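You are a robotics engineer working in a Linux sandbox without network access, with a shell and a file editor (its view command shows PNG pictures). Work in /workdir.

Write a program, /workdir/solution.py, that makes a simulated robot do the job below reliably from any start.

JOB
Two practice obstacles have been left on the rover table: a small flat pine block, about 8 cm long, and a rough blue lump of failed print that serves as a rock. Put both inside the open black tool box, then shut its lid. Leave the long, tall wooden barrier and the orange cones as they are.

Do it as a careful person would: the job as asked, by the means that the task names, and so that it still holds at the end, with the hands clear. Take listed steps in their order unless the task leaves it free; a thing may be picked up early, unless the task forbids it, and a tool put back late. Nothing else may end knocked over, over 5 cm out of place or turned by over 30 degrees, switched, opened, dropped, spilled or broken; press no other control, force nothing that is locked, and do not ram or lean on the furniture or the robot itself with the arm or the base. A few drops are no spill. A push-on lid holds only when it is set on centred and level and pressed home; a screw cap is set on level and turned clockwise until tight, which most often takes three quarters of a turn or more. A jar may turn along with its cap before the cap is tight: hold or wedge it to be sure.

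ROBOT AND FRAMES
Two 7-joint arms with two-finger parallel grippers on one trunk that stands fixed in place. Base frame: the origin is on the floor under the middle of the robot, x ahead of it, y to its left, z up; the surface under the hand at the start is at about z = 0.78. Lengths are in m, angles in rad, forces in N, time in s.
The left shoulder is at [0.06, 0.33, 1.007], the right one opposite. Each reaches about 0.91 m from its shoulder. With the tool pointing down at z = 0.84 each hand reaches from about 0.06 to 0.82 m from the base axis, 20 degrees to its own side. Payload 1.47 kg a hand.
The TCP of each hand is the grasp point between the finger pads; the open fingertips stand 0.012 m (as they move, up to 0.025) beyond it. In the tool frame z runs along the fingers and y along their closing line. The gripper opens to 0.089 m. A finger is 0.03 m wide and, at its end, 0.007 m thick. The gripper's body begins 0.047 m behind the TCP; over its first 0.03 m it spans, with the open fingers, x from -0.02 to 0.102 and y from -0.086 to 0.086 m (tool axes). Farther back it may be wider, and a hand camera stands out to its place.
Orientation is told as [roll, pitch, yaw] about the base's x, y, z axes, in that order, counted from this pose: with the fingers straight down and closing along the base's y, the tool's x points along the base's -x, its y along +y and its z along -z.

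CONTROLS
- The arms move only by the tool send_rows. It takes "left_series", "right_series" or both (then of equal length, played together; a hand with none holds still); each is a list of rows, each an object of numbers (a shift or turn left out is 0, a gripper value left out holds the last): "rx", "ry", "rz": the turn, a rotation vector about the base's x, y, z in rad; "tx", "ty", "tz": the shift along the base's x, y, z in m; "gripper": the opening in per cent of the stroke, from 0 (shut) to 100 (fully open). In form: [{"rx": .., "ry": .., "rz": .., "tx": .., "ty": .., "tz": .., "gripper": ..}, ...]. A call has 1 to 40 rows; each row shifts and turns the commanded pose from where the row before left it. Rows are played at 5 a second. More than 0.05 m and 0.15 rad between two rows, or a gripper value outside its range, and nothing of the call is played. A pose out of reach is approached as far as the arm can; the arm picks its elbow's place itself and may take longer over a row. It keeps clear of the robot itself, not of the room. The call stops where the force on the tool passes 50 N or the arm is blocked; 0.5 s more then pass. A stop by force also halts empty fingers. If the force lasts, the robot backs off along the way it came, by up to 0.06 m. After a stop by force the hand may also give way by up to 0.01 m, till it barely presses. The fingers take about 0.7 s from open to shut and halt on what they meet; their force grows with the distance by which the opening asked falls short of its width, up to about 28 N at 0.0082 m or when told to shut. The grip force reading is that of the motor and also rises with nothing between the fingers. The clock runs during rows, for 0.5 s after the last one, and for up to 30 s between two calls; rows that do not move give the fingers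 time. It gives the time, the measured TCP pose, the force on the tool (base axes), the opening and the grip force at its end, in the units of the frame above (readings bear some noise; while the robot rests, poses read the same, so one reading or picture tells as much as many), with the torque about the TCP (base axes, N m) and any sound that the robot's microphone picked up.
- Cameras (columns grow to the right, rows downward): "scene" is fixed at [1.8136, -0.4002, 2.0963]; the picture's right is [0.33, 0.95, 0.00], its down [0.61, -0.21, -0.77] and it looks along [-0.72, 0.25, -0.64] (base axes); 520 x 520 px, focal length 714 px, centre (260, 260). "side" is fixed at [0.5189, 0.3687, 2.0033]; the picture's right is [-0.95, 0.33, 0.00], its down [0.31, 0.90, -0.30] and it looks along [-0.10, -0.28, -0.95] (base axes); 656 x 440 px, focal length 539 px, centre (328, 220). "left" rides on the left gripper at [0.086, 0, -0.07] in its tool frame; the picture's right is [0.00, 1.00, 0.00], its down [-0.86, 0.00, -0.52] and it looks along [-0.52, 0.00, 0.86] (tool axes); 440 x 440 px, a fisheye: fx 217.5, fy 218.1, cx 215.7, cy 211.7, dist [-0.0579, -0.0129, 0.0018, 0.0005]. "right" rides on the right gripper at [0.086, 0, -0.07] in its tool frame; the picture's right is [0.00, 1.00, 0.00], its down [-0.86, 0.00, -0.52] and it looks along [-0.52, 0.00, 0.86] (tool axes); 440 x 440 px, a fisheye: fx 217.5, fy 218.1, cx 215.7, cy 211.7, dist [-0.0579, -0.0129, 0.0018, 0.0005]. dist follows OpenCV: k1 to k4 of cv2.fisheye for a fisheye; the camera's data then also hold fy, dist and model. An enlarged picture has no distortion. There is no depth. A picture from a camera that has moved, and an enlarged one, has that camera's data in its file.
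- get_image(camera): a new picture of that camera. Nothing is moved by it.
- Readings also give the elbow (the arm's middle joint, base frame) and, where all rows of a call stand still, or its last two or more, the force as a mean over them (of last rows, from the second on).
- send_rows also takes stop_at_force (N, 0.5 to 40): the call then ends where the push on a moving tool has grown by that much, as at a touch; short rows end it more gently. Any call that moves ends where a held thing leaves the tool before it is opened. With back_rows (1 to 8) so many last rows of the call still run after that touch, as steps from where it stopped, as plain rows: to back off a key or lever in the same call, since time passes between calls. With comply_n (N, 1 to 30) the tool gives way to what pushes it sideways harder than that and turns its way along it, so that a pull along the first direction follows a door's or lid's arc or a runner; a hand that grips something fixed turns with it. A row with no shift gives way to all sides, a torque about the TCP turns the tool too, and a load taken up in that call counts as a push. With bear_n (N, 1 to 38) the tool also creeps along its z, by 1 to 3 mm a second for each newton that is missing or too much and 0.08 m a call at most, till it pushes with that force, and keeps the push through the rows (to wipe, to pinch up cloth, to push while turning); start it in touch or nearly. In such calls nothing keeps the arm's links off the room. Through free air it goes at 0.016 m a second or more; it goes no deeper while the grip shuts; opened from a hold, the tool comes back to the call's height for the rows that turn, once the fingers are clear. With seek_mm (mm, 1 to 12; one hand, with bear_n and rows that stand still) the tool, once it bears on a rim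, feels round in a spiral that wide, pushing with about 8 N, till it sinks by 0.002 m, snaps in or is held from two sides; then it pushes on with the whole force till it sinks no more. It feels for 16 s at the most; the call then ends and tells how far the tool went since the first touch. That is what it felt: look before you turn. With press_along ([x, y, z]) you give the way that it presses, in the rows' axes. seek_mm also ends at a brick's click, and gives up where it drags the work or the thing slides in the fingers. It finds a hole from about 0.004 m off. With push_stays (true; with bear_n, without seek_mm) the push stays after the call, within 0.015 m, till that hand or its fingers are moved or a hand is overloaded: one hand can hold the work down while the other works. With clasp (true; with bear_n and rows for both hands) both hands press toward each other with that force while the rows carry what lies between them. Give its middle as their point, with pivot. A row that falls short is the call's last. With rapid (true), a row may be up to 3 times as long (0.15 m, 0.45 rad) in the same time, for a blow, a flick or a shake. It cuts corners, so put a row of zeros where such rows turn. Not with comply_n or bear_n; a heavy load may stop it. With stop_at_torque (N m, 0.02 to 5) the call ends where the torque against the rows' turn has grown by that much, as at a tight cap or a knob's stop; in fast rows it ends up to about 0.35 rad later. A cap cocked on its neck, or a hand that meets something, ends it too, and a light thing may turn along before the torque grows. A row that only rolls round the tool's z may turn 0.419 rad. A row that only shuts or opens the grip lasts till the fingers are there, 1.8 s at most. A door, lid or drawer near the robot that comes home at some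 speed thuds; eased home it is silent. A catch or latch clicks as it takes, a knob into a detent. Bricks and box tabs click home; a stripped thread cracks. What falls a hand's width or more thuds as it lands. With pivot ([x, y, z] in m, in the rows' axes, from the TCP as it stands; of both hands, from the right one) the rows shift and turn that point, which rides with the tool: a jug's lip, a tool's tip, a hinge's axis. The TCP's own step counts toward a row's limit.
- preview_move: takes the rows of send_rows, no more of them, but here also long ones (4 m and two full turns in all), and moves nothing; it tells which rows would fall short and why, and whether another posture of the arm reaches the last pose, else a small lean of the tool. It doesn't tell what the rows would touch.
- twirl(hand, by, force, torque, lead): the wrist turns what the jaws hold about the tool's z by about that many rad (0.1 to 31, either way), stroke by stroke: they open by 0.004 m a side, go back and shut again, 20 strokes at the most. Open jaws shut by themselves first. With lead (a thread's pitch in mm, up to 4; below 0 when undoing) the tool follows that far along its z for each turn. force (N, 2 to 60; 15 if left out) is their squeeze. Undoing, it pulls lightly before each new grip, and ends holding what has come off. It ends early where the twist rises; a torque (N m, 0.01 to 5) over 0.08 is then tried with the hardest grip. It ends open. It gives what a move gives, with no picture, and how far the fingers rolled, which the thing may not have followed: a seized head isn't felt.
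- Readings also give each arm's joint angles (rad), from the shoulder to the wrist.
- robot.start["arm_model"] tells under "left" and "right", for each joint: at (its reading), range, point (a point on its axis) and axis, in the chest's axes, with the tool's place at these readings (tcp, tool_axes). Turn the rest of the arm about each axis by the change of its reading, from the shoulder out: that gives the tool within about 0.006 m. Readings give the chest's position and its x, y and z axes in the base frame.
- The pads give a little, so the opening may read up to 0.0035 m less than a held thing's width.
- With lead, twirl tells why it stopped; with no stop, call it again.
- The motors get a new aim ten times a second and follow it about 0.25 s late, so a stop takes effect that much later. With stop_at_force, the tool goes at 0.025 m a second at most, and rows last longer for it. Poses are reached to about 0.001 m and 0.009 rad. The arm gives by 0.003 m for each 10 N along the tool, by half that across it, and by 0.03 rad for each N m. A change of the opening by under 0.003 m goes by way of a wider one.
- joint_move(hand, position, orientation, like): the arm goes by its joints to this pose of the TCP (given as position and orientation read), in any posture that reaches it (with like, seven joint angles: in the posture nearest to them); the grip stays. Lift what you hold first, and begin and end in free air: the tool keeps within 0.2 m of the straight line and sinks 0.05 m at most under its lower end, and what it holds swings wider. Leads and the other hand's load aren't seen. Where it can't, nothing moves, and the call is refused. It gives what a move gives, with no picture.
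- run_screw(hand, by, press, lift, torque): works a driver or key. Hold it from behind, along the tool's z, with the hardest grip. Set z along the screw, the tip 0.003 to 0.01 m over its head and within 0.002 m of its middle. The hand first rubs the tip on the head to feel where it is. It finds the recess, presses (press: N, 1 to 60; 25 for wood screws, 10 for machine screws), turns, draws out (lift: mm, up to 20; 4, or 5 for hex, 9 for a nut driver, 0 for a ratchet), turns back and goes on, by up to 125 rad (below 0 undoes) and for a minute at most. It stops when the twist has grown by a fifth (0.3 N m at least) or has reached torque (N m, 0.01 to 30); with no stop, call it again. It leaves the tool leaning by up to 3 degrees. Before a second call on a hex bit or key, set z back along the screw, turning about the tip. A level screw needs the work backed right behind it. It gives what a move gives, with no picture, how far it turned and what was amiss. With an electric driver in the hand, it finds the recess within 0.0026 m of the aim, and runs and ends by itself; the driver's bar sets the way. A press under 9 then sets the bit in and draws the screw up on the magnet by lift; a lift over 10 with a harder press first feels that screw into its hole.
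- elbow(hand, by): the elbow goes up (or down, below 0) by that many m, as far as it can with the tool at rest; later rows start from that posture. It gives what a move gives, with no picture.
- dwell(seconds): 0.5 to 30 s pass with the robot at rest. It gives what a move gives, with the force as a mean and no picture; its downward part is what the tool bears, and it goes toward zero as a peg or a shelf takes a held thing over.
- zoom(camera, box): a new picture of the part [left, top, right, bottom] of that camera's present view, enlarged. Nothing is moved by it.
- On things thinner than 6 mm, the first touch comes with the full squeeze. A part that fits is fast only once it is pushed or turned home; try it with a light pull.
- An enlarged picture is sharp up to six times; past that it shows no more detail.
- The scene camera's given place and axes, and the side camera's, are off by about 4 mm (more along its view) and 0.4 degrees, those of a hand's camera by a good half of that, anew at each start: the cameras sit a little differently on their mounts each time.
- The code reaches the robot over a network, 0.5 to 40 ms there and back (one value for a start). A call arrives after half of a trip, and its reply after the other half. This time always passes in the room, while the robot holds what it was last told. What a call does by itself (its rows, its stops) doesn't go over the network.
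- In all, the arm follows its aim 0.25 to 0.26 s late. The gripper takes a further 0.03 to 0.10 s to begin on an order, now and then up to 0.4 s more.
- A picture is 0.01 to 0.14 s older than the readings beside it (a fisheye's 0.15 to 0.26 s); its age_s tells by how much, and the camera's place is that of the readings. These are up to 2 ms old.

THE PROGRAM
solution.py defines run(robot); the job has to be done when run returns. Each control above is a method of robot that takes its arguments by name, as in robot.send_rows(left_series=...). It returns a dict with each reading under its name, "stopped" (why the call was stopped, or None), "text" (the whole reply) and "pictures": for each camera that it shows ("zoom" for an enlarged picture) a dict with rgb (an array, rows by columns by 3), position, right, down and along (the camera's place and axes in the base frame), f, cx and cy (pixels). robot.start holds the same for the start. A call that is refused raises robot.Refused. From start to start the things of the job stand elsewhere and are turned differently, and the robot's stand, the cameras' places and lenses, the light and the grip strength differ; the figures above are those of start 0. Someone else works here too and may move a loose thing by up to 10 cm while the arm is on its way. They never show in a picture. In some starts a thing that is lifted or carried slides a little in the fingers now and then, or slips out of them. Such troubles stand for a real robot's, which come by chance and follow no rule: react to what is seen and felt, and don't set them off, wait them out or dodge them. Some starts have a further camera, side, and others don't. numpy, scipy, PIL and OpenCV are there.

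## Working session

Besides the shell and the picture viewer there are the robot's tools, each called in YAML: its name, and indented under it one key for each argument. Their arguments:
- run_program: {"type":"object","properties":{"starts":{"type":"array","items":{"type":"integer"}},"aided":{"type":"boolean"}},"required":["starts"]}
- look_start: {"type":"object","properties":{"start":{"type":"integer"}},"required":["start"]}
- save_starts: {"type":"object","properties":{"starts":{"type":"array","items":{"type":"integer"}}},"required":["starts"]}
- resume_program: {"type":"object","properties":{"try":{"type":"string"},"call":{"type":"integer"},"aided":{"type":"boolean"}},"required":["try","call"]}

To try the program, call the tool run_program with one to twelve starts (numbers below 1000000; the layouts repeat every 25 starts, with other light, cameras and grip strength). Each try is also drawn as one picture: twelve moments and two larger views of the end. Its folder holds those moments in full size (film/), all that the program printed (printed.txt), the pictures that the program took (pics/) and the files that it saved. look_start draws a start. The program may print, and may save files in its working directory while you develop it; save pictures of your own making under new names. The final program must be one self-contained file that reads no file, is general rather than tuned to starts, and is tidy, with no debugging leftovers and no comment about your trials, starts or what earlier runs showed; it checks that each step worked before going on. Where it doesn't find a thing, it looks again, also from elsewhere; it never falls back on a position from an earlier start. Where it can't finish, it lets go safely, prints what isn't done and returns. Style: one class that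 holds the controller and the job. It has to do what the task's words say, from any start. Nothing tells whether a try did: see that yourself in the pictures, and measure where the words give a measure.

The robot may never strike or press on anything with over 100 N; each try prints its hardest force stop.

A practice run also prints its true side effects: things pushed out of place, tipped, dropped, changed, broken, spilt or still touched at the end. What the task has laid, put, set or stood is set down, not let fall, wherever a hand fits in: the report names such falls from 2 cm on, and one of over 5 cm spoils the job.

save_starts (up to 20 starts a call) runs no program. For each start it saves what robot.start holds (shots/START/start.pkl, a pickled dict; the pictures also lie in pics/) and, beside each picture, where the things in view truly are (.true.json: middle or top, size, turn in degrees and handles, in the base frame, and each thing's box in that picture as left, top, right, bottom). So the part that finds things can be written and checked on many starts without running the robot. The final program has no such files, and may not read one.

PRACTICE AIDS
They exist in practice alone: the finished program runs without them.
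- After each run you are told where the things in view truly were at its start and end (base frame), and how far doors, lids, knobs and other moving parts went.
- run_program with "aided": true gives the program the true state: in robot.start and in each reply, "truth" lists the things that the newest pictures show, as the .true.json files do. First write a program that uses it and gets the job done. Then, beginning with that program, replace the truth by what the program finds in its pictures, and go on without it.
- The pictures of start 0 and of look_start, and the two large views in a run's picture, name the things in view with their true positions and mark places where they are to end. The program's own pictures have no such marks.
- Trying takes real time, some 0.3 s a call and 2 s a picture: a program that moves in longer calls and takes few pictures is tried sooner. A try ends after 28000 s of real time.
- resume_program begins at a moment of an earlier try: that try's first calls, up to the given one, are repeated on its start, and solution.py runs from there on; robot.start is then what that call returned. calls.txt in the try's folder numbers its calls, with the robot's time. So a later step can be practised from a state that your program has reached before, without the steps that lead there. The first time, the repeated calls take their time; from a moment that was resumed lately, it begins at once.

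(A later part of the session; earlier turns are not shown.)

```bash
cd /workdir/dev; ls; wc -l p_*.py; cat mk.sh; cat p_head.py
```

```text
calib.pkl
calib.py
common.py
h.py
kin.py
lg.sh
mk.sh
old
ov.py
ov2.py
ov3.py
p_head.py
p_job.py
p_plan.py
p_see.py
pr1.py
pr2.py
pr3.py
pr4.py
pr5.py
pr6.py
pr7.py
probe.sh
rect.py
routes.sh
sph.py
t_crop.py
t_drop.py
t_fit.py
t_fit2.py
t_fit3.py
t_jm.py
t_legs.py
t_pics.py
t_plan.py
t_r.py
t_routes.py
t_see.py
t_tilt.py
   96 p_head.py
  271 p_job.py
  414 p_plan.py
  337 p_see.py
 1118 total
# mk.sh: development build (debug lines go to log.txt); mk.sh final: no debug lines
cd /workdir/dev
if [ "$1" = final ]; then cat p_head.py p_plan.py p_see.py p_job.py | grep -v '# DEBUG' > ../solution.py
else (cat p_head.py p_plan.py p_see.py p_job.py | sed '/# DEBUG/s/print(/dbg(/'; printf '\n\ndef dbg(*a):\n    with open("log.txt", "a") as f:\n        print(*a, file=f)\n') > ../solution.py; fi
cd /workdir; python -c "import solution"; rm -rf __pycache__
"""Put the pine block and the blue failed print into the tool box, then shut its lid."""

import cv2
import numpy as np
from scipy.ndimage import map_coordinates
from scipy.spatial.transform import Rotation

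HANDS = {"left": 1, "right": -1}
UP = np.array([0.0, 0.0, 1.0])
TOOL_DOWN = np.diag([-1.0, 1.0, -1.0])
STROKE = 0.089

# The rover table: its top, the top of its border, and a height that clears all that stands on it.
TABLE_Z, BORDER_Z, CLUTTER_Z = 0.78, 0.865, 0.88

# The tool box. Box axes: x along the hinge, y from the hinge to the latches, z up.
# Lid axes: the box's axes when the lid is shut, with the origin on the hinge.
FLOOR_Z, RIM_Z = 0.784, 0.903
HINGE = np.array([0.0, -0.106, 0.904])
LID_OPEN, LID_SHUT = np.radians(105), np.radians(2.5)
LID_TOP = 0.055
HANDLE = np.array([0.0, 0.106, 0.076])
HANDLE_WIDTH, HANDLE_OPENING = 0.02, 0.052
# Outlines as rounded rectangles: half length, half width, corner radius, height.
TUB_RINGS = [(0.1936, 0.0971, 0.012, 0.781), (0.1992, 0.1027, 0.012, 0.9005)]
LID_RINGS = [(0.2, 0.1034, 0.012, 0.002), (0.1963, 0.0998, 0.012, 0.0476), (0.19, 0.095, 0.007, 0.054)]

BLOCK, LUMP = "pine block", "blue lump"
SIZES = {BLOCK: (0.08, 0.05, 0.018), LUMP: (0.036, 0.03, 0.024)}
# The lump is a thin plate (half sizes) with a ball of loose strands (radius) on top.
PLATE, STRANDS = np.array([0.018, 0.015, 0.003]), 0.011
# The height of the middle of each thing's outline, and how strictly that outline is judged.
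SEEN_HEIGHT = {BLOCK: 0.009, LUMP: 0.003}
STRICTNESS = {BLOCK: 1.0, LUMP: 0.4}

# Taking up and setting down: the fingertips' gap to the floor, the heights of a stroke's
# poses, and how much the fingers open to let go.
TIP_GAP = 0.002
RISES = np.array([0.17, 0.13, 0.09, 0.055, 0.025, 0])
LET_GO = 0.014
# Ways to grasp, in the order in which they are tried: the range of the tool's pitch,
# the side of the thing that lies between the fingers (0: its length), and the fingers' play.
GRASP_STYLES = [((-0.5, 0.5), 1, 0.04), ((-0.5, 0.5), 0, 0.04),
                ((-0.9, 0), 1, 0.018), ((0, 0.9), 1, 0.018), ((-0.9, 0.9), 0, 0.018)]
# How far the tool can pitch just above the table: with its camera down, and with its camera up.
PITCH_RANGE = (-0.6, 1.05)
# The free room that a stroke should have, and the least; the arm's spheres are a little oversize.
GOOD_ROOM, LEAST_ROOM = 0.012, -0.003

# The right arm as capsules (link, one end, other end, radius); the left one is its mirror image.
ARM_CAPSULES = [
    (1, (0, 0.085, 0), (0, 0.085, 0.07), 0.06),
    (1, (0, 0.04, 0.14), (0, 0, 0.24), 0.062),
    (2, (0.0525, 0.025, 0), (0.0525, -0.075, 0), 0.064),
    (3, (0.05, -0.07, -0.31), (0, -0.03, -0.23), 0.064),
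    (4, (0, 0, -0.19), (0, 0, -0.14), 0.056),
    (4, (0, -0.025, -0.11), (0, -0.06, 0), 0.052),
    (4, (0, -0.025, 0), (0, 0.005, 0), 0.054),
    (5, (-0.04, 0, -0.005), (-0.076, 0, -0.01), 0.052),
    (5, (-0.076, 0, 0.02), (-0.076, 0, 0.08), 0.047),
    (5, (-0.04, 0, 0.03), (-0.04, 0, 0.03), 0.047),
]
PALM_CAPSULES = [
    ((0, 0.03, -0.068), (0, 0.012, -0.13), 0.03),
    ((0, -0.03, -0.068), (0, -0.012, -0.13), 0.03),
    ((0, 0.012, -0.135), (0, -0.012, -0.135), 0.04),
    ((0, 0, -0.072), (0, 0, -0.072), 0.028),
    ((0, 0.048, -0.16), (0, 0.048, -0.16), 0.014),
    ((0, -0.048, -0.16), (0, -0.048, -0.16), 0.014),
    ((-0.043, 0, -0.088), (-0.043, 0, -0.118), 0.024),
    ((0.092, 0, -0.083), (0.092, 0, -0.083), 0.022),
    ((0.072, 0, -0.102), (0.04, 0, -0.13), 0.014),
]
# Joint ranges that keep an arm from stretching out or folding onto itself.
ELBOW_RANGE, WRIST_RANGE = (0.42, 2.8), (-0.3, 2.95)
# In one leg of a route: how far a joint turns, and how far a part of the arm below the TCP sinks.
LEG_TURN, LEG_SINK = 0.5, 0.03


class ToolBoxJob:
    """Finds the things, plans the arms' ways round the open lid, and does the job."""

    def __init__(self, robot):
        self.robot = robot
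        self.state = dict(robot.start)
        self.rng = np.random.default_rng(0)
        self.arms = {hand: self.read_arm(hand) for hand in HANDS}
        self.border = None
        self.box = None
        self.lid = LID_OPEN
        self.things = {}
        self.upset = False
        self.misses = {name: [] for name in SIZES}
        self.aims = {}
        self.cameras = list(robot.start["pictures"])
        self.clamped = dict.fromkeys(HANDS, False)
```

```bash
cd /workdir/dev; cat p_job.py
```

```text
    # ------------------------------------------------------------------ moving

    def act(self, control, **arguments):
        """Call a control and keep its readings; False if it was refused or stopped."""
        try:
            reply = getattr(self.robot, control)(**arguments)
        except self.robot.Refused as refusal:
            print("Refused:", refusal)
            return False
        self.state.update(reply)
        if reply["stopped"] or reply.get("heard"): print("  !", reply["time"], control, (reply["stopped"] or "")[:110], reply.get("heard"), self.state["left_width"], self.state["right_width"])  # DEBUG
        return not reply["stopped"]

    def grip(self, hand, width):
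        self.clamped[hand] = width == 0
        self.act("send_rows", **{hand + "_series": [{"gripper": float(min(100 * width / STROKE, 100))}]})

    def holds(self, hand):
        return self.clamped[hand] and self.state[hand + "_width"] > 0.008

    def glide(self, hand, places, tools, step, **options):
        """Take the TCP through the poses on straight lines; False if something stopped it."""
        place, tool = self.pose(hand)
        rows = []
        for next_place, next_tool in zip(places, tools):
            shift, twist = next_place - place, Rotation.from_matrix(next_tool @ tool.T).as_rotvec()
            count = 1 + int(max(np.linalg.norm(shift) / step, np.linalg.norm(twist) / (6 * step)))
            rows += [dict(zip(("tx", "ty", "tz", "rx", "ry", "rz"), map(float, np.append(shift, twist) / count)))] * count
            place, tool = next_place, next_tool
        return all(self.act("send_rows", **{hand + "_series": rows[first:first + 40]}, **options)
                   for first in range(0, len(rows), 40))

    def rise(self, plan):
        """Go back up a stroke from wherever the hand is on it."""
        for _ in range(2):
            above = plan["places"][:, 2] > self.pose(plan["hand"])[0][2] + 0.005
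            if self.glide(plan["hand"], plan["places"][above][::-1], plan["tools"][above][::-1], 0.012):
                return

    def reach(self, hand, posture):
        """Move the joints straight to a posture; False if the arm doesn't end in it."""
        place, tool, _ = self.forward(hand, posture[None])
        orientation = Rotation.from_matrix(tool[0] @ TOOL_DOWN).as_euler("xyz")
        moved = self.act("joint_move", hand=hand, position=place[0].tolist(), orientation=orientation.tolist(),
                         like=posture.tolist())
        planned, reached = self.body(hand, np.array([posture, self.joints(hand)]), STROKE)[0]
        if np.abs(planned - reached).max() > 0.02: print("  off", np.abs(planned - reached).max().round(3), (self.joints(hand) - posture).round(2), posture.round(2))  # DEBUG
        return moved and np.abs(planned - reached).max() < 0.045

    def travel(self, hand, goal, load=()):
        """Go to a posture by a free route; where that fails, look at the box again and try anew."""
        for _ in range(3):
            corners = [self.joints(hand), *self.plan_route(hand, goal, load)]
            print("route", self.state["time"], hand, len(corners) - 1, np.round(goal, 2))  # DEBUG
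            legs = [posture for first, last in zip(corners, corners[1:]) for posture in self.legs(hand, first, last)]
            if legs and all(self.reach(hand, posture) for posture in legs):
                return True
            if len(load):
                self.grip(hand, 0)
                if not self.holds(hand):
                    return False
            self.find_box(self.look())
        return False

    def park(self, hand):
        """Take an arm to its own side, from where its camera looks at the box."""
        side = HANDS[hand]
        tool = self.turn(UP, -0.95 * side) @ self.turn([0, 1, 0], -0.55) @ TOOL_DOWN
        rest = self.inverse(hand, np.array([[-1.0, -0.4, 0, 1.8, 0, 1.8, 1.0]]), np.array([[0.33, 0.58 * side, 1.2]]),
                            tool[None], 30)[0][0]
        if np.linalg.norm(self.pose(hand)[0] - self.forward(hand, rest[None])[0][0]) > 0.01 and not self.travel(hand, rest):
            return False
        if self.state[hand + "_width"] < STROKE - 0.005:
            self.grip(hand, STROKE)
        return True

    # ------------------------------------------------------------------ the job

    def survey(self):
        """Find the table's border and the box, from the start and from further out; park the arms."""
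        views = [self.view(camera, picture) for camera, picture in self.robot.start["pictures"].items()]
        for y in (0.28, 0.4, 0.2):
            rows = {hand + "_series": [{"ty": (y * side - self.pose(hand)[0][1]) / 8,
                                        "tz": max(1.22 - self.pose(hand)[0][2], 0) / 8}] * 8 for hand, side in HANDS.items()}
            self.act("send_rows", **rows)
            views = [view for view in views if view["camera"] in HANDS] + self.look()
            if self.find_border(views) and self.find_box(views):
                break
        else:
            return False
        for hand in HANDS:
            self.park(hand)
        self.aims.clear()
        views = [view for view in views if view["camera"] in HANDS] + self.look()
        self.find_box(views)
        for name in SIZES:
            self.find_thing(name, views)
        return True

    def seek(self, name):
        """Look for a thing from the rests, then from above the box and the table all round it."""
        for hand in HANDS:
            self.park(hand)
        views = self.look()
        self.find_box(views)
        if self.find_thing(name, views):
            return True
        targets = [self.box[:2]] + [(self.border + x, y * side) for x, y in ((0.12, 0.2), (0.35, 0.45), (0.7, 0.3))
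                                    for side in HANDS.values()]
        for target in targets:
            plan = self.best(self.plan_lookout(hand, target) for hand in HANDS)
            if plan:
                found = self.travel(plan["hand"], plan["entry"]) and self.find_thing(name, self.look(plan["hand"]))
                self.park(plan["hand"])
                if found:
                    return True
        return False

    @staticmethod
    def best(plans):
        return max(filter(None, plans), key=lambda plan: plan["worth"], default=None)

    def choose_grasp(self, name):
        """The best grasp of either hand; "direct" tells whether that hand gets the thing into the box."""
        grasps = []
        for style in GRASP_STYLES:
            for grasp in filter(None, (self.plan_grasp(hand, name, *style) for hand in HANDS)):
                onward = self.plan_set_down(name, grasp, self.load_of(name, grasp), True)
                print(name, grasp["hand"], "grasp", round(grasp["room"], 3), grasp["params"].round(2), onward and round(onward["room"], 3))  # DEBUG
                grasp.update(direct=bool(onward), worth=grasp["worth"] + (onward["worth"] if onward else -0.03),
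                             roomy=bool(onward) and min(onward["room"], grasp["room"]) > GOOD_ROOM)
                grasps.append(grasp)
            if any(grasp["roomy"] for grasp in grasps):
                break
        return self.best(grasps)

    def pick_up(self, name, grasp):
        """Take a thing up, measuring it twice on the way down; True if the fingers hold it at the top."""
        hand = grasp["hand"]
        self.grip(hand, grasp["opening"])
        if not (self.travel(hand, grasp["entry"]) and self.look_closely(hand, name) and self.adjust(grasp, 0.035)):
            return False
        if (self.glide(hand, grasp["places"][:4], grasp["tools"][:4], 0.015, stop_at_force=6)
                and self.look_closely(hand, name) and self.adjust(grasp, 0.015)):
            untouched = self.glide(hand, grasp["places"][3:], grasp["tools"][3:], 0.004, stop_at_force=4)
            print("at grasp", (self.pose(hand)[0] - grasp["places"][-1]).round(4))  # DEBUG
            if np.linalg.norm(self.pose(hand)[0] - grasp["places"][-1]) < (0.012 if untouched else 0.004):
                self.grip(hand, 0)
                print("width", self.state[hand + "_width"], self.state[hand + "_force"])  # DEBUG
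                if not self.holds(hand) or self.state[hand + "_width"] > grasp["opening"] - 0.004:
                    self.grip(hand, grasp["opening"])
        self.rise(grasp)
        print("lifted", self.state["time"], self.state[hand + "_width"], self.state[hand + "_force"])  # DEBUG
        if self.clamped[hand] and not self.holds(hand):
            del self.things[name]
        return self.holds(hand)

    def set_down(self, name, plan, load):
        """Lower the held thing until the floor takes it, and let go only then; True if it lies there."""
        hand, places, tools = plan["hand"], plan["places"], plan["tools"]
        if self.glide(hand, places[:-1], tools[:-1], 0.015, stop_at_force=5):
            self.glide(hand, [places[-1] - 0.008 * UP], tools[-1:], 0.002, stop_at_force=3)
        place, tool = self.pose(hand)
        print("at floor", (place - places[-1]).round(4), self.state[hand + "_force"], self.state[hand + "_width"])  # DEBUG
        down = self.holds(hand) and place[2] < places[-1, 2] + 0.028
        if down:
            along = tool @ (load[len(load) // 2 - 1, :3] - load[0, :3])
            self.things[name].update(centre=place + tool @ load[:, :3].mean(0), yaw=np.arctan2(along[1], along[0]))
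            self.grip(hand, self.state[hand + "_width"] + LET_GO)
        self.rise(plan)
        return down and self.find_box(self.look()) and self.look_closely(hand, name)

    def carry(self, name, grasp):
        """Bring the held thing into the box, or else within the other arm's reach, or else back."""
        hand, load = grasp["hand"], self.load_of(name, grasp)
        for attempt in range(7):
            plan = self.plan_set_down(name, grasp, load, grasp["direct"]) if attempt < 5 else grasp
            print("set", plan and (round(plan["room"], 3), plan["params"].round(2)))  # DEBUG
            if (plan and self.travel(hand, plan["entry"], load)
                    and (plan is grasp or self.find_box(self.look()) and self.adjust(plan, 0.02))
                    and self.set_down(name, plan, load)):
                return
            if not self.holds(hand):
                break
        self.let_go(hand)
        self.things.pop(name, None)

    def let_go(self, hand):
        """Lower whatever the hand still holds onto what lies under it."""
        if self.holds(hand):
            place, tool = self.pose(hand)
            self.glide(hand, [[*place[:2], TABLE_Z]], [tool], 0.005, stop_at_force=3)
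            self.grip(hand, self.state[hand + "_width"] + LET_GO)
            self.glide(hand, [place], [tool], 0.012)

    def stow(self, name):
        """Put a thing into the box; True once it has been seen lying there."""
        for _ in range(15):
            if name not in self.things and not self.seek(name):
                return False
            if self.in_box(name):
                return True
            grasp = self.choose_grasp(name)
            if not grasp:
                self.dismiss(name)
            elif all(self.park(hand) for hand in HANDS if hand != grasp["hand"]) and self.pick_up(name, grasp):
                self.carry(name, grasp)
                self.park(grasp["hand"])
        return self.in_box(name)

    def lower_lid(self, plan):
        """Grip the lid's handle and guide it along its arc until the lid lies on the rim."""
        hand = plan["hand"]
        self.grip(hand, HANDLE_OPENING)
        if not (self.travel(hand, plan["entry"]) and self.find_box(self.look()) and self.adjust(plan, 0.02)):
            return
        places, tools = plan["places"], plan["tools"]
        self.glide(hand, places[:2], tools[:2], 0.005, stop_at_force=4)
        print("at handle", (self.pose(hand)[0] - places[1]).round(4), self.state[hand + "_force"])  # DEBUG
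        if np.linalg.norm(self.pose(hand)[0] - places[1]) < 0.008:
            self.grip(hand, 0)
            print("handle", self.state[hand + "_width"], self.state[hand + "_force"], self.state[hand + "_moment"])  # DEBUG
            if abs(self.state[hand + "_width"] - HANDLE_WIDTH) < 0.01:
                for first in range(2, len(places) - 1, 4):
                    arc = slice(first, min(first + 4, len(places) - 1))
                    if not (self.glide(hand, places[arc], tools[arc], 0.008, stop_at_force=20) and self.holds(hand)):
                        break
                    print(first, self.state[hand + "_width"], self.state[hand + "_force"], self.state[hand + "_moment"])  # DEBUG
            self.grip(hand, HANDLE_OPENING)
        place, tool = self.pose(hand)
        self.glide(hand, [place - 0.05 * tool[:, 2]], [tool], 0.012)
        self.find_box(self.look())

    def shut_lid(self):
        """Shut the lid; True once the box is seen shut with the arms at their rests."""
        for attempt in range(6):
            if not self.find_box(self.look()):
                continue
            if self.lid < LID_SHUT:
                return True
            plan = attempt < 5 and self.best(map(self.plan_lid, HANDS))
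            if plan:
                print("lid", plan["hand"], round(plan["room"], 3), plan["params"].round(2))  # DEBUG
                self.lower_lid(plan)
                self.park(plan["hand"])
        return False

    def run(self):
        if not self.survey():
            print("Not done: the tool box was not found, so nothing was moved.")
            return
        for name in SIZES:
            self.stow(name)
        views = self.look()
        self.find_box(views)
        for name in SIZES:
            self.find_thing(name, views, 0.7)
        left_out = [name for name in SIZES if not self.stow(name)]
        for hand in HANDS:
            self.park(hand)
        if left_out:
            print("Not done:", " and ".join(left_out), "not in the tool box; its lid is left open.")
        elif not self.shut_lid():
            print("Not done: both things are in the tool box, but its lid is not seen shut.")
        else:
            print("Done: both things are in the tool box and its lid is shut.")


def run(robot):
    ToolBoxJob(robot).run()
```

```bash
cd /workdir/dev; cat p_plan.py
```

```text
    # ------------------------------------------------------------------ geometry

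    @staticmethod
    def turn(axis, angle):
        """Rotation matrices about one unit axis, for one angle or an array of them."""
        cross = np.cross(np.eye(3), axis)
        angle = np.asarray(angle, float)[..., None, None]
        return np.eye(3) + np.sin(angle) * cross + (1 - np.cos(angle)) * (cross @ cross)

    @staticmethod
    def unit(vector):
        return vector / np.linalg.norm(vector, axis=-1, keepdims=True)

    @staticmethod
    def beads(first, last, radius):
        """Spheres (x, y, z, radius) that fill a capsule."""
        count = 1 + int(np.ceil(np.linalg.norm(np.subtract(last, first)) / (0.9 * radius)))
        return [(*centre, radius) for centre in np.linspace(first, last, count)]

    @staticmethod
    def slab_distance(points, centre, half):
        over = np.abs(points - centre) - half
        return np.linalg.norm(np.maximum(over, 0), axis=-1) + np.minimum(over.max(-1), 0)

    @staticmethod
    def rod_distance(points, first, last):
        along = np.subtract(last, first)
        share = np.clip((points - first) @ along / (along @ along), 0, 1)
        return np.linalg.norm(points - first - share[..., None] * along, axis=-1)

    def box_frame(self):
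        return np.array([self.box[0], self.box[1], 0.0]), self.turn(UP, self.box[2])

    def in_box(self, name):
        if name not in self.things:
            return False
        origin, axes = self.box_frame()
        return bool((np.abs((self.things[name]["centre"] - origin) @ axes)[:2] < TUB_RINGS[0][:2]).all())

    # ------------------------------------------------------------------ the arms

    def read_arm(self, hand):
        """The arm's axes and its links' spheres in the base frame, at the start's readings."""
        model = self.state["arm_model"][hand]
        origin, chest = np.array(self.state["chest position"]), np.array(self.state["chest axes"])
        points = origin + np.array(model["point"]) @ chest
        axes = self.unit(np.array(model["axis"]) @ chest)
        tool = Rotation.from_matrix((np.array(model["tool_axes"]) @ chest).T).as_matrix()
        upper = self.unit(points[2] - points[1])
        fore = axes[4] * np.sign(axes[4] @ (points[4] - points[3]))
        frames = {1: (points[1], axes[1], upper), 2: (points[2], axes[3], upper),
                  3: (points[4], axes[3], fore), 4: (points[4], axes[5], fore),
                  5: (points[5], axes[5], tool[:, 2])}
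        links, spheres = [], []
        for link, first, last, radius in ARM_CAPSULES:
            at, y, z = frames[link]
            for bead in self.beads(first, last, radius):
                links.append(link)
                spheres.append([*(at + np.array(bead[:3]) @ [np.cross(y, z), -HANDS[hand] * y, z]), radius])
        limits = np.array(model["range"]) + [0.08, -0.08]
        limits[3], limits[5] = ELBOW_RANGE, WRIST_RANGE
        return {"zero": np.array(model["at"]), "limits": limits, "points": points, "axes": axes,
                "tcp": origin + np.array(model["tcp"]) @ chest, "tool": tool,
                "links": np.array(links), "spheres": np.array(spheres)}

    def joints(self, hand):
        return np.array(self.state[hand + "_joint angles"])

    def pose(self, hand):
        turned = Rotation.from_euler("xyz", self.state[hand + "_orientation"]).as_matrix()
        return np.array(self.state[hand + "_position"]), turned @ TOOL_DOWN

    def chain(self, hand, postures):
        """How each link is turned and shifted from the start, for an array of postures."""
        arm = self.arms[hand]
        turned, shift, turns, shifts = np.eye(3), 0.0, [], []
        for angle, axis, point in zip((postures - arm["zero"]).T, arm["axes"], arm["points"]):
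            further = turned @ self.turn(axis, angle)
            shift, turned = shift + (turned - further) @ point, further
            turns.append(turned)
            shifts.append(shift)
        return np.stack(turns, 1), np.stack(shifts, 1)

    def forward(self, hand, postures):
        """TCP places, tool axes and Jacobians."""
        arm = self.arms[hand]
        turns, shifts = self.chain(hand, postures)
        tcp = turns[:, 6] @ arm["tcp"] + shifts[:, 6]
        axes = np.einsum("nkij,kj->nki", turns, arm["axes"])
        points = np.einsum("nkij,kj->nki", turns, arm["points"]) + shifts
        jacobian = np.concatenate([np.cross(axes, tcp[:, None] - points), axes], 2)
        return tcp, turns[:, 6] @ arm["tool"], jacobian.transpose(0, 2, 1)

    def inverse(self, hand, postures, places, tools, steps):
        """The postures nearest to the given ones that reach the poses, and what they miss by."""
        limits = self.arms[hand]["limits"]
        for step in range(steps + 1):
            tcp, tool, jacobian = self.forward(hand, postures)
            twist = Rotation.from_matrix(tools @ tool.transpose(0, 2, 1)).as_rotvec()
            error = np.concatenate([places - tcp, twist], 1)
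            if step == steps:
                return postures, np.abs(error).max(1)
            across = jacobian.transpose(0, 2, 1)
            change = (across @ np.linalg.solve(jacobian @ across + 1e-4 * np.eye(6), error[..., None]))[..., 0]
            change *= 0.5 / np.maximum(np.abs(change).max(1, keepdims=True), 0.5)
            postures = np.clip(postures + change, limits[:, 0], limits[:, 1])

    def follow(self, hand, seeds, places, tools, steps):
        """The postures along strokes that begin near the seeds, and what each stroke misses by."""
        track, misses = [seeds], []
        for index in range(places.shape[1]):
            postures, miss = self.inverse(hand, track[-1], places[:, index], tools[:, index], 3 if index else steps)
            track.append(postures)
            misses.append(miss)
        track = np.stack(track[1:], 1)
        return track, np.where(np.abs(np.diff(track, axis=1)).max((1, 2)) < 0.45, np.max(misses, 0), 1)

    @staticmethod
    def fingertip(width):
        """How far the fingertips stand beyond the TCP at this opening."""
        return 0.025 - 0.013 * (width / STROKE) ** 3

    def body(self, hand, postures, width, load=()):
        """Centres, radii and parts ("arm", "palm", "finger", "load") of the spheres round an arm."""
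        arm = self.arms[hand]
        palm = [bead for capsule in PALM_CAPSULES for bead in self.beads(*capsule)]
        fingers = []
        for side in (1, -1):
            knuckle = (0, side * (0.038 + 0.4 * width), -0.062)
            palm += self.beads(knuckle, (0, side * 0.045, -0.09), 0.017)
            palm += self.beads(knuckle, (0, side * (width / 2 + 0.01), -0.033), 0.016)
            for x in (-0.008, 0.008):
                fingers += self.beads((x, side * (width / 2 + 0.007), -0.012),
                                      (x, side * (width / 2 + 0.003), self.fingertip(width) - 0.008), 0.01)
        own = np.array(palm + fingers + list(load))
        rest = np.concatenate([arm["spheres"][:, :3], arm["tcp"] + own[:, :3] @ arm["tool"].T])
        links = np.concatenate([arm["links"], np.full(len(own), 6)])
        parts = np.repeat(["arm", "palm", "finger", "load"], [len(arm["links"]), len(palm), len(fingers), len(load)])
        turns, shifts = self.chain(hand, postures)
        centres = np.concatenate([rest[links == link] @ turns[:, link].transpose(0, 2, 1) + shifts[:, link, None]
                                  for link in range(1, 7)], 1)
        return centres, np.concatenate([arm["spheres"][:, 3], own[:, 3]]), parts, links

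    # ------------------------------------------------------------------ planning

    def clearance(self, hand, postures, width, load=(), touching=None, lid=None):
        """The free room round the arm in each posture.

        touching names what the fingers are meant to meet: "lid", or the thing that they
        take up or set down. Without it the whole hand keeps above all that is on the table.
        A load always stays over the table.
        """
        centres, radii, parts, links = self.body(hand, postures, width, load)
        tips = (parts == "finger") | (parts == "load")
        origin, axes = self.box_frame()
        local = (centres - origin) @ axes

        depth = np.clip(RIM_Z - local[..., 2], 0, None)
        over = np.abs(local[..., :2]) - [0.186, 0.089] + 0.047 * depth[..., None]
        wall = np.abs(np.linalg.norm(np.maximum(over, 0), axis=-1) + np.minimum(over.max(-1), 0) - 0.01) - 0.005
        above = local[..., 2] - RIM_Z
        room = np.hypot(np.maximum(wall, 0), np.maximum(above, 0)) + np.minimum(np.maximum(wall, above), 0)

        on_lid = (local - HINGE) @ self.turn([1, 0, 0], self.lid if lid is None else lid)
        to_lid = np.minimum(self.slab_distance(on_lid, [0, 0.108, 0.025], [0.2, 0.106, 0.031]),
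                            self.slab_distance(on_lid, [0, 0.106, 0.07], [0.078, 0.012, 0.017]))
        if touching == "lid":
            to_lid = np.where(tips, 1.0, to_lid + np.where(parts == "arm", 0, 0.012))
        room = np.minimum(room, to_lid)

        low = touching in SIZES
        ground = np.where(low & (links >= 5), np.where(tips, 0, TABLE_Z), CLUTTER_Z - 0.02)
        room = np.minimum(room, centres[..., 2] - ground)
        room = np.minimum(room, self.slab_distance(centres[..., ::2], [self.border - 0.012, 0], [0.012, BORDER_Z]))
        room = np.minimum(room, np.where(parts == "load", centres[..., 0] - self.border, 1))
        for name, thing in self.things.items():
            if low and name != touching:
                near = (centres - thing["centre"]) @ self.turn(UP, thing["yaw"])
                room = np.minimum(room, self.slab_distance(near, 0, thing["size"] / 2) + 0.01)

        other = "left" if hand == "right" else "right"
        turns, shifts = self.chain(other, self.joints(other)[None])
        corners = np.einsum("kij,kj->ki", turns[0], self.arms[other]["points"]) + shifts[0]
        line = [corners[1] - 0.3 * UP, corners[1], corners[3], corners[4], corners[6], self.pose(other)[0]]
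        for first, last in zip(line, line[1:]):
            room = np.minimum(room, self.rod_distance(centres, first, last) - 0.11)
        room = np.minimum(room, np.linalg.norm(centres[..., :2], axis=-1) - np.where(centres[..., 2] > 1.45, 0.12, 0.05))
        shoulder = self.arms[hand]["points"][1]
        room = np.minimum(room, np.where(links >= 4, self.rod_distance(centres, shoulder - 0.3 * UP, shoulder) - 0.11, 1))
        return (room - radii).min(1)

    def search(self, hand, low, high, poses, merit):
        """Evolve the parameters of a stroke together with the arm's posture for it.

        poses(parameters) gives the stroke's TCP places and tool axes, merit(parameters, postures)
        its worth and its clearance. Returns the best stroke, or None if the arm has room for none.
        """
        low, high = np.array(low, float), np.array(high, float)
        limits, shoulder = self.arms[hand]["limits"], self.arms[hand]["points"][1]
        params = self.rng.uniform(low, high, (1200, len(low)))
        seeds = self.rng.uniform([-0.9, -0.2, -1.3, 0.7, -1.3, 0.6, -2.6], [0.9, 1.2, 1.3, 2.2, 1.3, 2.3, 2.6], (len(params), 7))
        toward = poses(params)[0][:, 0] - shoulder
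        seeds[:, 0] += -HANDS[hand] * np.arctan2(toward[:, 1], toward[:, 0])
        kept = None
        for spread in (0.14, 0.1, 0.07, 0.05, 0.035, 0.025, 0.015, 0):
            track, miss = self.follow(hand, seeds, *poses(params), 8 if kept else 20)
            useful = np.argsort(miss)[:max(60, np.sum(miss < 0.002))]
            params, track, miss = params[useful], track[useful], miss[useful]
            worth, room = merit(params, track)
            spare = np.minimum(track - limits[:, 0], limits[:, 1] - track).min(1)
            worth = worth - 0.03 * np.maximum(0.2 - spare, 0).sum(1) - 0.0004 * (track[:, 0, [2, 4]] ** 2).sum(1)
            found = [worth - np.where(miss < 0.002, 0, 1 + miss), room, params, track]
            if kept:
                found = [np.concatenate(pair) for pair in zip(found, kept)]
            order = np.argsort(-found[0])[:24]
            kept = [values[order] for values in found]
            params = np.repeat(kept[2], 14, 0)
            params = np.clip(params + spread * (high - low) * self.rng.normal(size=params.shape) * self.rng.random((len(params), 1)), low, high)
            seeds = np.repeat(kept[3][:, 0], 14, 0) + 2 * spread * self.rng.normal(size=(len(params), 7))
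        worth, room, params, track = (values[0] for values in kept)
        if worth < -0.5 or room < LEAST_ROOM:
            return None
        places, tools = poses(params[None])
        return {"hand": hand, "worth": worth, "room": room, "params": params, "entry": track[0],
                "poses": poses, "merit": merit, "places": places[0], "tools": tools[0]}

    def adjust(self, plan, limit):
        """Shift a stroke to the latest measurements; False if it has to be planned anew instead."""
        params = plan["params"][None]
        places, tools = plan["poses"](params)
        track, miss = self.follow(plan["hand"], self.joints(plan["hand"])[None], places, tools, 10)
        room = plan["merit"](params, track)[1][0]
        change = max(np.abs(places[0] - plan["places"]).max(), 0.05 * np.abs(tools[0] - plan["tools"]).max())
        print("  adjust", round(change, 4), "room", round(plan["room"], 4), round(room, 4), "miss", miss.round(4))  # DEBUG
        if change > limit or miss[0] > 0.003 or room < min(plan["room"] - 0.005, GOOD_ROOM):
            return False
        plan.update(places=places[0], tools=tools[0])
        return True

    def stroke_room(self, hand, tracks, *args, **options):
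        return self.clearance(hand, tracks.reshape(-1, 7), *args, **options).reshape(len(tracks), -1)

    def over(self, spots, floor, tools, width, leans):
        """A stroke that comes down to where the fingertips just clear the floor over a spot."""
        tip, ahead = self.fingertip(width), tools[..., 2]
        places = spots - (tip - 0.008) * ahead
        places[:, 2] = floor + TIP_GAP - tip * ahead[:, 2] + 0.015 * np.abs(tools[:, 2, 0])
        ways = np.column_stack([leans, np.ones(len(leans))])
        return places[:, None] + ways[:, None] * RISES[:, None], np.repeat(tools[:, None], len(RISES), 1)

    def plan_grasp(self, hand, name, pitches, side, play):
        """Parameters: the camera's end of the thing, the tool's pitch, and the lean of the way in."""
        width = self.things[name]["size"][side]
        opening = min(width + play, STROKE)

        def poses(params):
            thing = self.things[name]
            yaw = thing["yaw"] + np.pi * (params[:, 0] > 0) + (1 - side) * np.pi / 2
            tools = self.turn(UP, yaw) @ self.turn([0, 1, 0], params[:, 1]) @ TOOL_DOWN
            return self.over(thing["centre"], TABLE_Z, tools, width, params[:, 2:] + tools[:, :2, 2] / tools[:, 2:, 2])

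        def merit(params, tracks):
            room = self.stroke_room(hand, tracks, opening, touching=name).min(1)
            awkward = 0.04 * params[:, 1] ** 2 + 0.05 * (params[:, 2:] ** 2).sum(1) + max(0.025 + width - opening, 0)
            return np.minimum(room, 0.025) - awkward, room

        plan = self.search(hand, [-1, pitches[0], -0.3, -0.3], [1, pitches[1], 0.3, 0.3], poses, merit)
        return plan and dict(plan, width=width, opening=opening)

    def load_of(self, name, grasp):
        """Spheres round a thing in the axes of the tool that has grasped it."""
        thing = self.things[name]
        x, y = np.maximum(thing["size"][:2] / 2 - 0.011, 0)
        beads = np.array(self.beads((-x, -y, 0), (x, -y, 0), 0.017) + self.beads((-x, y, 0), (x, y, 0), 0.017))
        centres = thing["centre"] * [1, 1, 0] + (TABLE_Z + 0.012) * UP + beads[:, :3] @ self.turn(UP, thing["yaw"]).T
        return np.column_stack([(centres - grasp["places"][-1]) @ grasp["tools"][-1], beads[:, 3]])

    def plan_set_down(self, name, grasp, load, in_box):
        """Parameters: the spot, the thing's turn and slight tilt, and the lean of the way in."""
        hand, pitch = grasp["hand"], grasp["params"][1]

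        def poses(params):
            origin, axes = self.box_frame() if in_box else (np.zeros(3), np.eye(3))
            x, y, yaw, roll, tilt = params[:, :5].T
            tools = axes @ self.turn(UP, yaw) @ self.turn([1, 0, 0], roll) @ self.turn([0, 1, 0], pitch + tilt) @ TOOL_DOWN
            spots = origin + np.column_stack([x, y]) @ axes[:, :2].T
            return self.over(spots, FLOOR_Z if in_box else TABLE_Z, tools, grasp["width"], params[:, 5:] @ axes[:2, :2].T)

        def merit(params, tracks):
            room = self.stroke_room(hand, tracks, grasp["width"] + LET_GO, load, touching=name).min(1)
            tidy = 0.1 * (params[:, 3:5] ** 2).sum(1) + 0.008 * (params[:, 5:] ** 2).sum(1)
            if in_box:
                return np.minimum(room, 0.03) - tidy, room
            return np.minimum(room, 0.06) - 4 * tidy - 0.1 * HANDS[hand] * params[:, 1], room

        low, high = ([-0.16, -0.06], [0.16, 0.06]) if in_box else ([self.border + 0.09, -0.15], [self.border + 0.25, 0.15])
        return self.search(hand, [*low, -4, -0.2, -0.2, -0.5, -0.5], [*high, 4, 0.2, 0.2, 0.5, 0.5], poses, merit)

    def plan_lid(self, hand):
        """Parameters: the spot on the handle, the camera's side, the tool's lean along the handle,
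        and its lean round the handle with the lid open and shut."""
        share = np.concatenate([[0], np.linspace(0, 1, 15), [1]])
        back = np.concatenate([[0.05], np.zeros(15), [0.05]])
        angles = self.lid * (1 - share)

        def poses(params):
            origin, axes = self.box_frame()
            along, side, lean, first, last = params.T
            tools = self.turn([0, 1, 0], lean) @ self.turn(UP, np.pi * (side > 0)) @ TOOL_DOWN
            tools = self.turn([1, 0, 0], np.outer(first, 1 - share) + np.outer(last, share)) @ tools[:, None]
            tips = np.outer(along, [1, 0, 0]) + [0, HANDLE[1], LID_TOP + 0.006] + np.outer(0.015 * np.abs(np.sin(lean)), UP)
            places = tips[:, None] - tools[..., 2] * (self.fingertip(HANDLE_WIDTH) + back[:, None])
            swing = self.turn([1, 0, 0], angles)
            return origin + (HINGE + np.einsum("kij,nkj->nki", swing, places)) @ axes.T, axes @ swing @ tools

        def merit(params, tracks):
            lid = np.tile(angles[::2], len(tracks))
            room = self.stroke_room(hand, tracks[:, ::2], HANDLE_OPENING, touching="lid", lid=lid).min(1)
            return np.minimum(room, 0.028) - 0.02 * params[:, 2] ** 2 - 0.05 * (params[:, 3:] ** 2).sum(1), room

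        return self.search(hand, [-0.035, -1, -0.7, -0.45, -0.45], [0.035, 1, 0.7, 0.45, 0.45], poses, merit)

    def plan_lookout(self, hand, target):
        """Parameters: the tool's turn and lean as it points at a spot on the table, and its distance."""
        def poses(params):
            yaw, roll, pitch, distance = params.T
            tools = self.turn(UP, yaw) @ self.turn([1, 0, 0], roll) @ self.turn([0, 1, 0], pitch) @ TOOL_DOWN
            places = [*target, TABLE_Z] - tools[..., 2] * distance[:, None]
            return np.repeat(places[:, None], 2, 1), np.repeat(tools[:, None], 2, 1)

        def merit(params, tracks):
            room = self.clearance(hand, tracks[:, 0], STROKE)
            return np.minimum(room, 0.05) - 0.05 * (params[:, 1:3] ** 2).sum(1), room

        return self.search(hand, [-np.pi, -0.8, -0.8, 0.25], [np.pi, 0.8, 0.8, 0.45], poses, merit)

    def plan_route(self, hand, goal, load):
        """Postures between which the joints can go straight to the goal (two random trees), if any.

        A load is carried low and level; it gets more slack only as long as no such way turns up.
        """
        ends, width = np.array([self.joints(hand), goal]), self.state[hand + "_width"]
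        room_at_ends, limits = self.clearance(hand, ends, width, load), self.arms[hand]["limits"]
        if room_at_ends[1] < 2 * LEAST_ROOM:
            return []
        end_places, end_tools, _ = self.forward(hand, ends)
        height, level = end_places[:, 2].max(), end_tools[0, 2]

        def advance(first, last):
            """The furthest posture on the way that keeps the margin, or near the ends nearly their own room."""
            postures = np.linspace(first, last, 2 + int(np.abs(last - first).max() / 0.04))
            places, tools, _ = self.forward(hand, postures)
            away = np.abs(postures[:, None, :6] - ends[:, :6]).max(2)
            wanted = np.minimum((room_at_ends + 0.06 * away).min(1) - 0.004, margin)
            blocked = (places[:, 2] > height + slack) | (tools[:, 2] @ level < np.cos(min(0.3 + 3 * slack, np.pi)))
            count = blocked.argmax() + 1 if blocked.any() else len(blocked)
            blocked[:count] |= self.clearance(hand, postures[:count], width, load) < wanted[:count]
            return postures[max(blocked.argmax() - 2, 0)] if blocked.any() else last

        def middle(postures):
            """The mean of some postures, moved so that a load hangs level at the carrying height."""
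            mean = np.mean(postures, 0, keepdims=True)
            if slack > 0.3:
                return mean[0]
            places, tools, _ = self.forward(hand, np.concatenate([mean, postures]))
            place = [*places[1:, :2].mean(0), height + self.rng.uniform(-0.04, slack)]
            upright = Rotation.align_vectors([UP], [tools[0] @ level])[0].as_matrix()
            return self.inverse(hand, mean, np.array([place]), upright @ tools[:1], 3)[0][0]

        def grow(tree, aim):
            branch = tree[np.linalg.norm((np.array([path[-1] for path in tree]) - aim)[:, :6], axis=1).argmin()]
            branch = branch + [advance(branch[-1], aim)]
            if np.abs(branch[-1] - branch[-2]).max() > 0.05:
                tree.append(branch)
            return branch

        trees = [[[ends[0]]], [[ends[1]]]]
        for attempt in range(3000):
            margin, side = np.interp(attempt, [400, 1600], [0.04, 0.02]), attempt % 2
            slack = np.interp(attempt, [600, 1500, 2200], [0.03, 0.15, 1]) if len(load) else 1
            near = trees[side][self.rng.integers(len(trees[side]))][-1]
            spread = self.rng.normal(size=7) * self.rng.uniform(0.2, 0.9)
            aim = np.clip(near + self.rng.random() * (ends[1 - side] - near) / 2 + spread, limits[:, 0], limits[:, 1])
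            grown = grow(trees[side], middle([aim]) if attempt else ends[0])
            facing = grow(trees[1 - side], grown[-1])
            if facing[-1] is grown[-1]:
                self.att = attempt  # TEST
                return self.shorten((grown + facing[-2::-1])[::1 - 2 * side], middle,
                                    lambda first, last: advance(first, last) is last)[1:]
        return []

    def shorten(self, route, middle, free):
        """Cut a route's detours short, then leave out the corners that it can do without."""
        for _ in range(100):
            first, last = np.sort(self.rng.uniform(0, len(route) - 1, 2))
            cut = [route[int(at)] + at % 1 * (route[int(at) + 1] - route[int(at)]) for at in (first, last)]
            between = middle(cut)
            if int(last) > int(first) and free(cut[0], between) and free(between, cut[1]):
                route = route[:int(first) + 1] + [cut[0], between, cut[1]] + route[int(last) + 1:]
        kept = [0]
        while kept[-1] < len(route) - 1:
            kept.append(next(index for index in range(len(route) - 1, kept[-1], -1)
                             if index == kept[-1] + 1 or free(route[kept[-1]], route[index])))
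        return [route[index] for index in kept]

    def legs(self, hand, first, last):
        """Cut a straight way of the joints into legs so short that joint_move keeps to it."""
        postures = np.linspace(first, last, 21)
        centres, _, parts, links = self.body(hand, postures, STROKE)
        heights = centres[:, (links >= 2) & (parts != "finger"), 2]
        below = heights[1:] < self.forward(hand, postures)[0][1:, 2:] - 0.01
        sink = 20 * np.max((heights[:-1] - heights[1:]) * below)
        return np.linspace(first, last, 2 + int(max(np.abs(last - first).max() / LEG_TURN, sink / LEG_SINK)))[1:]
```

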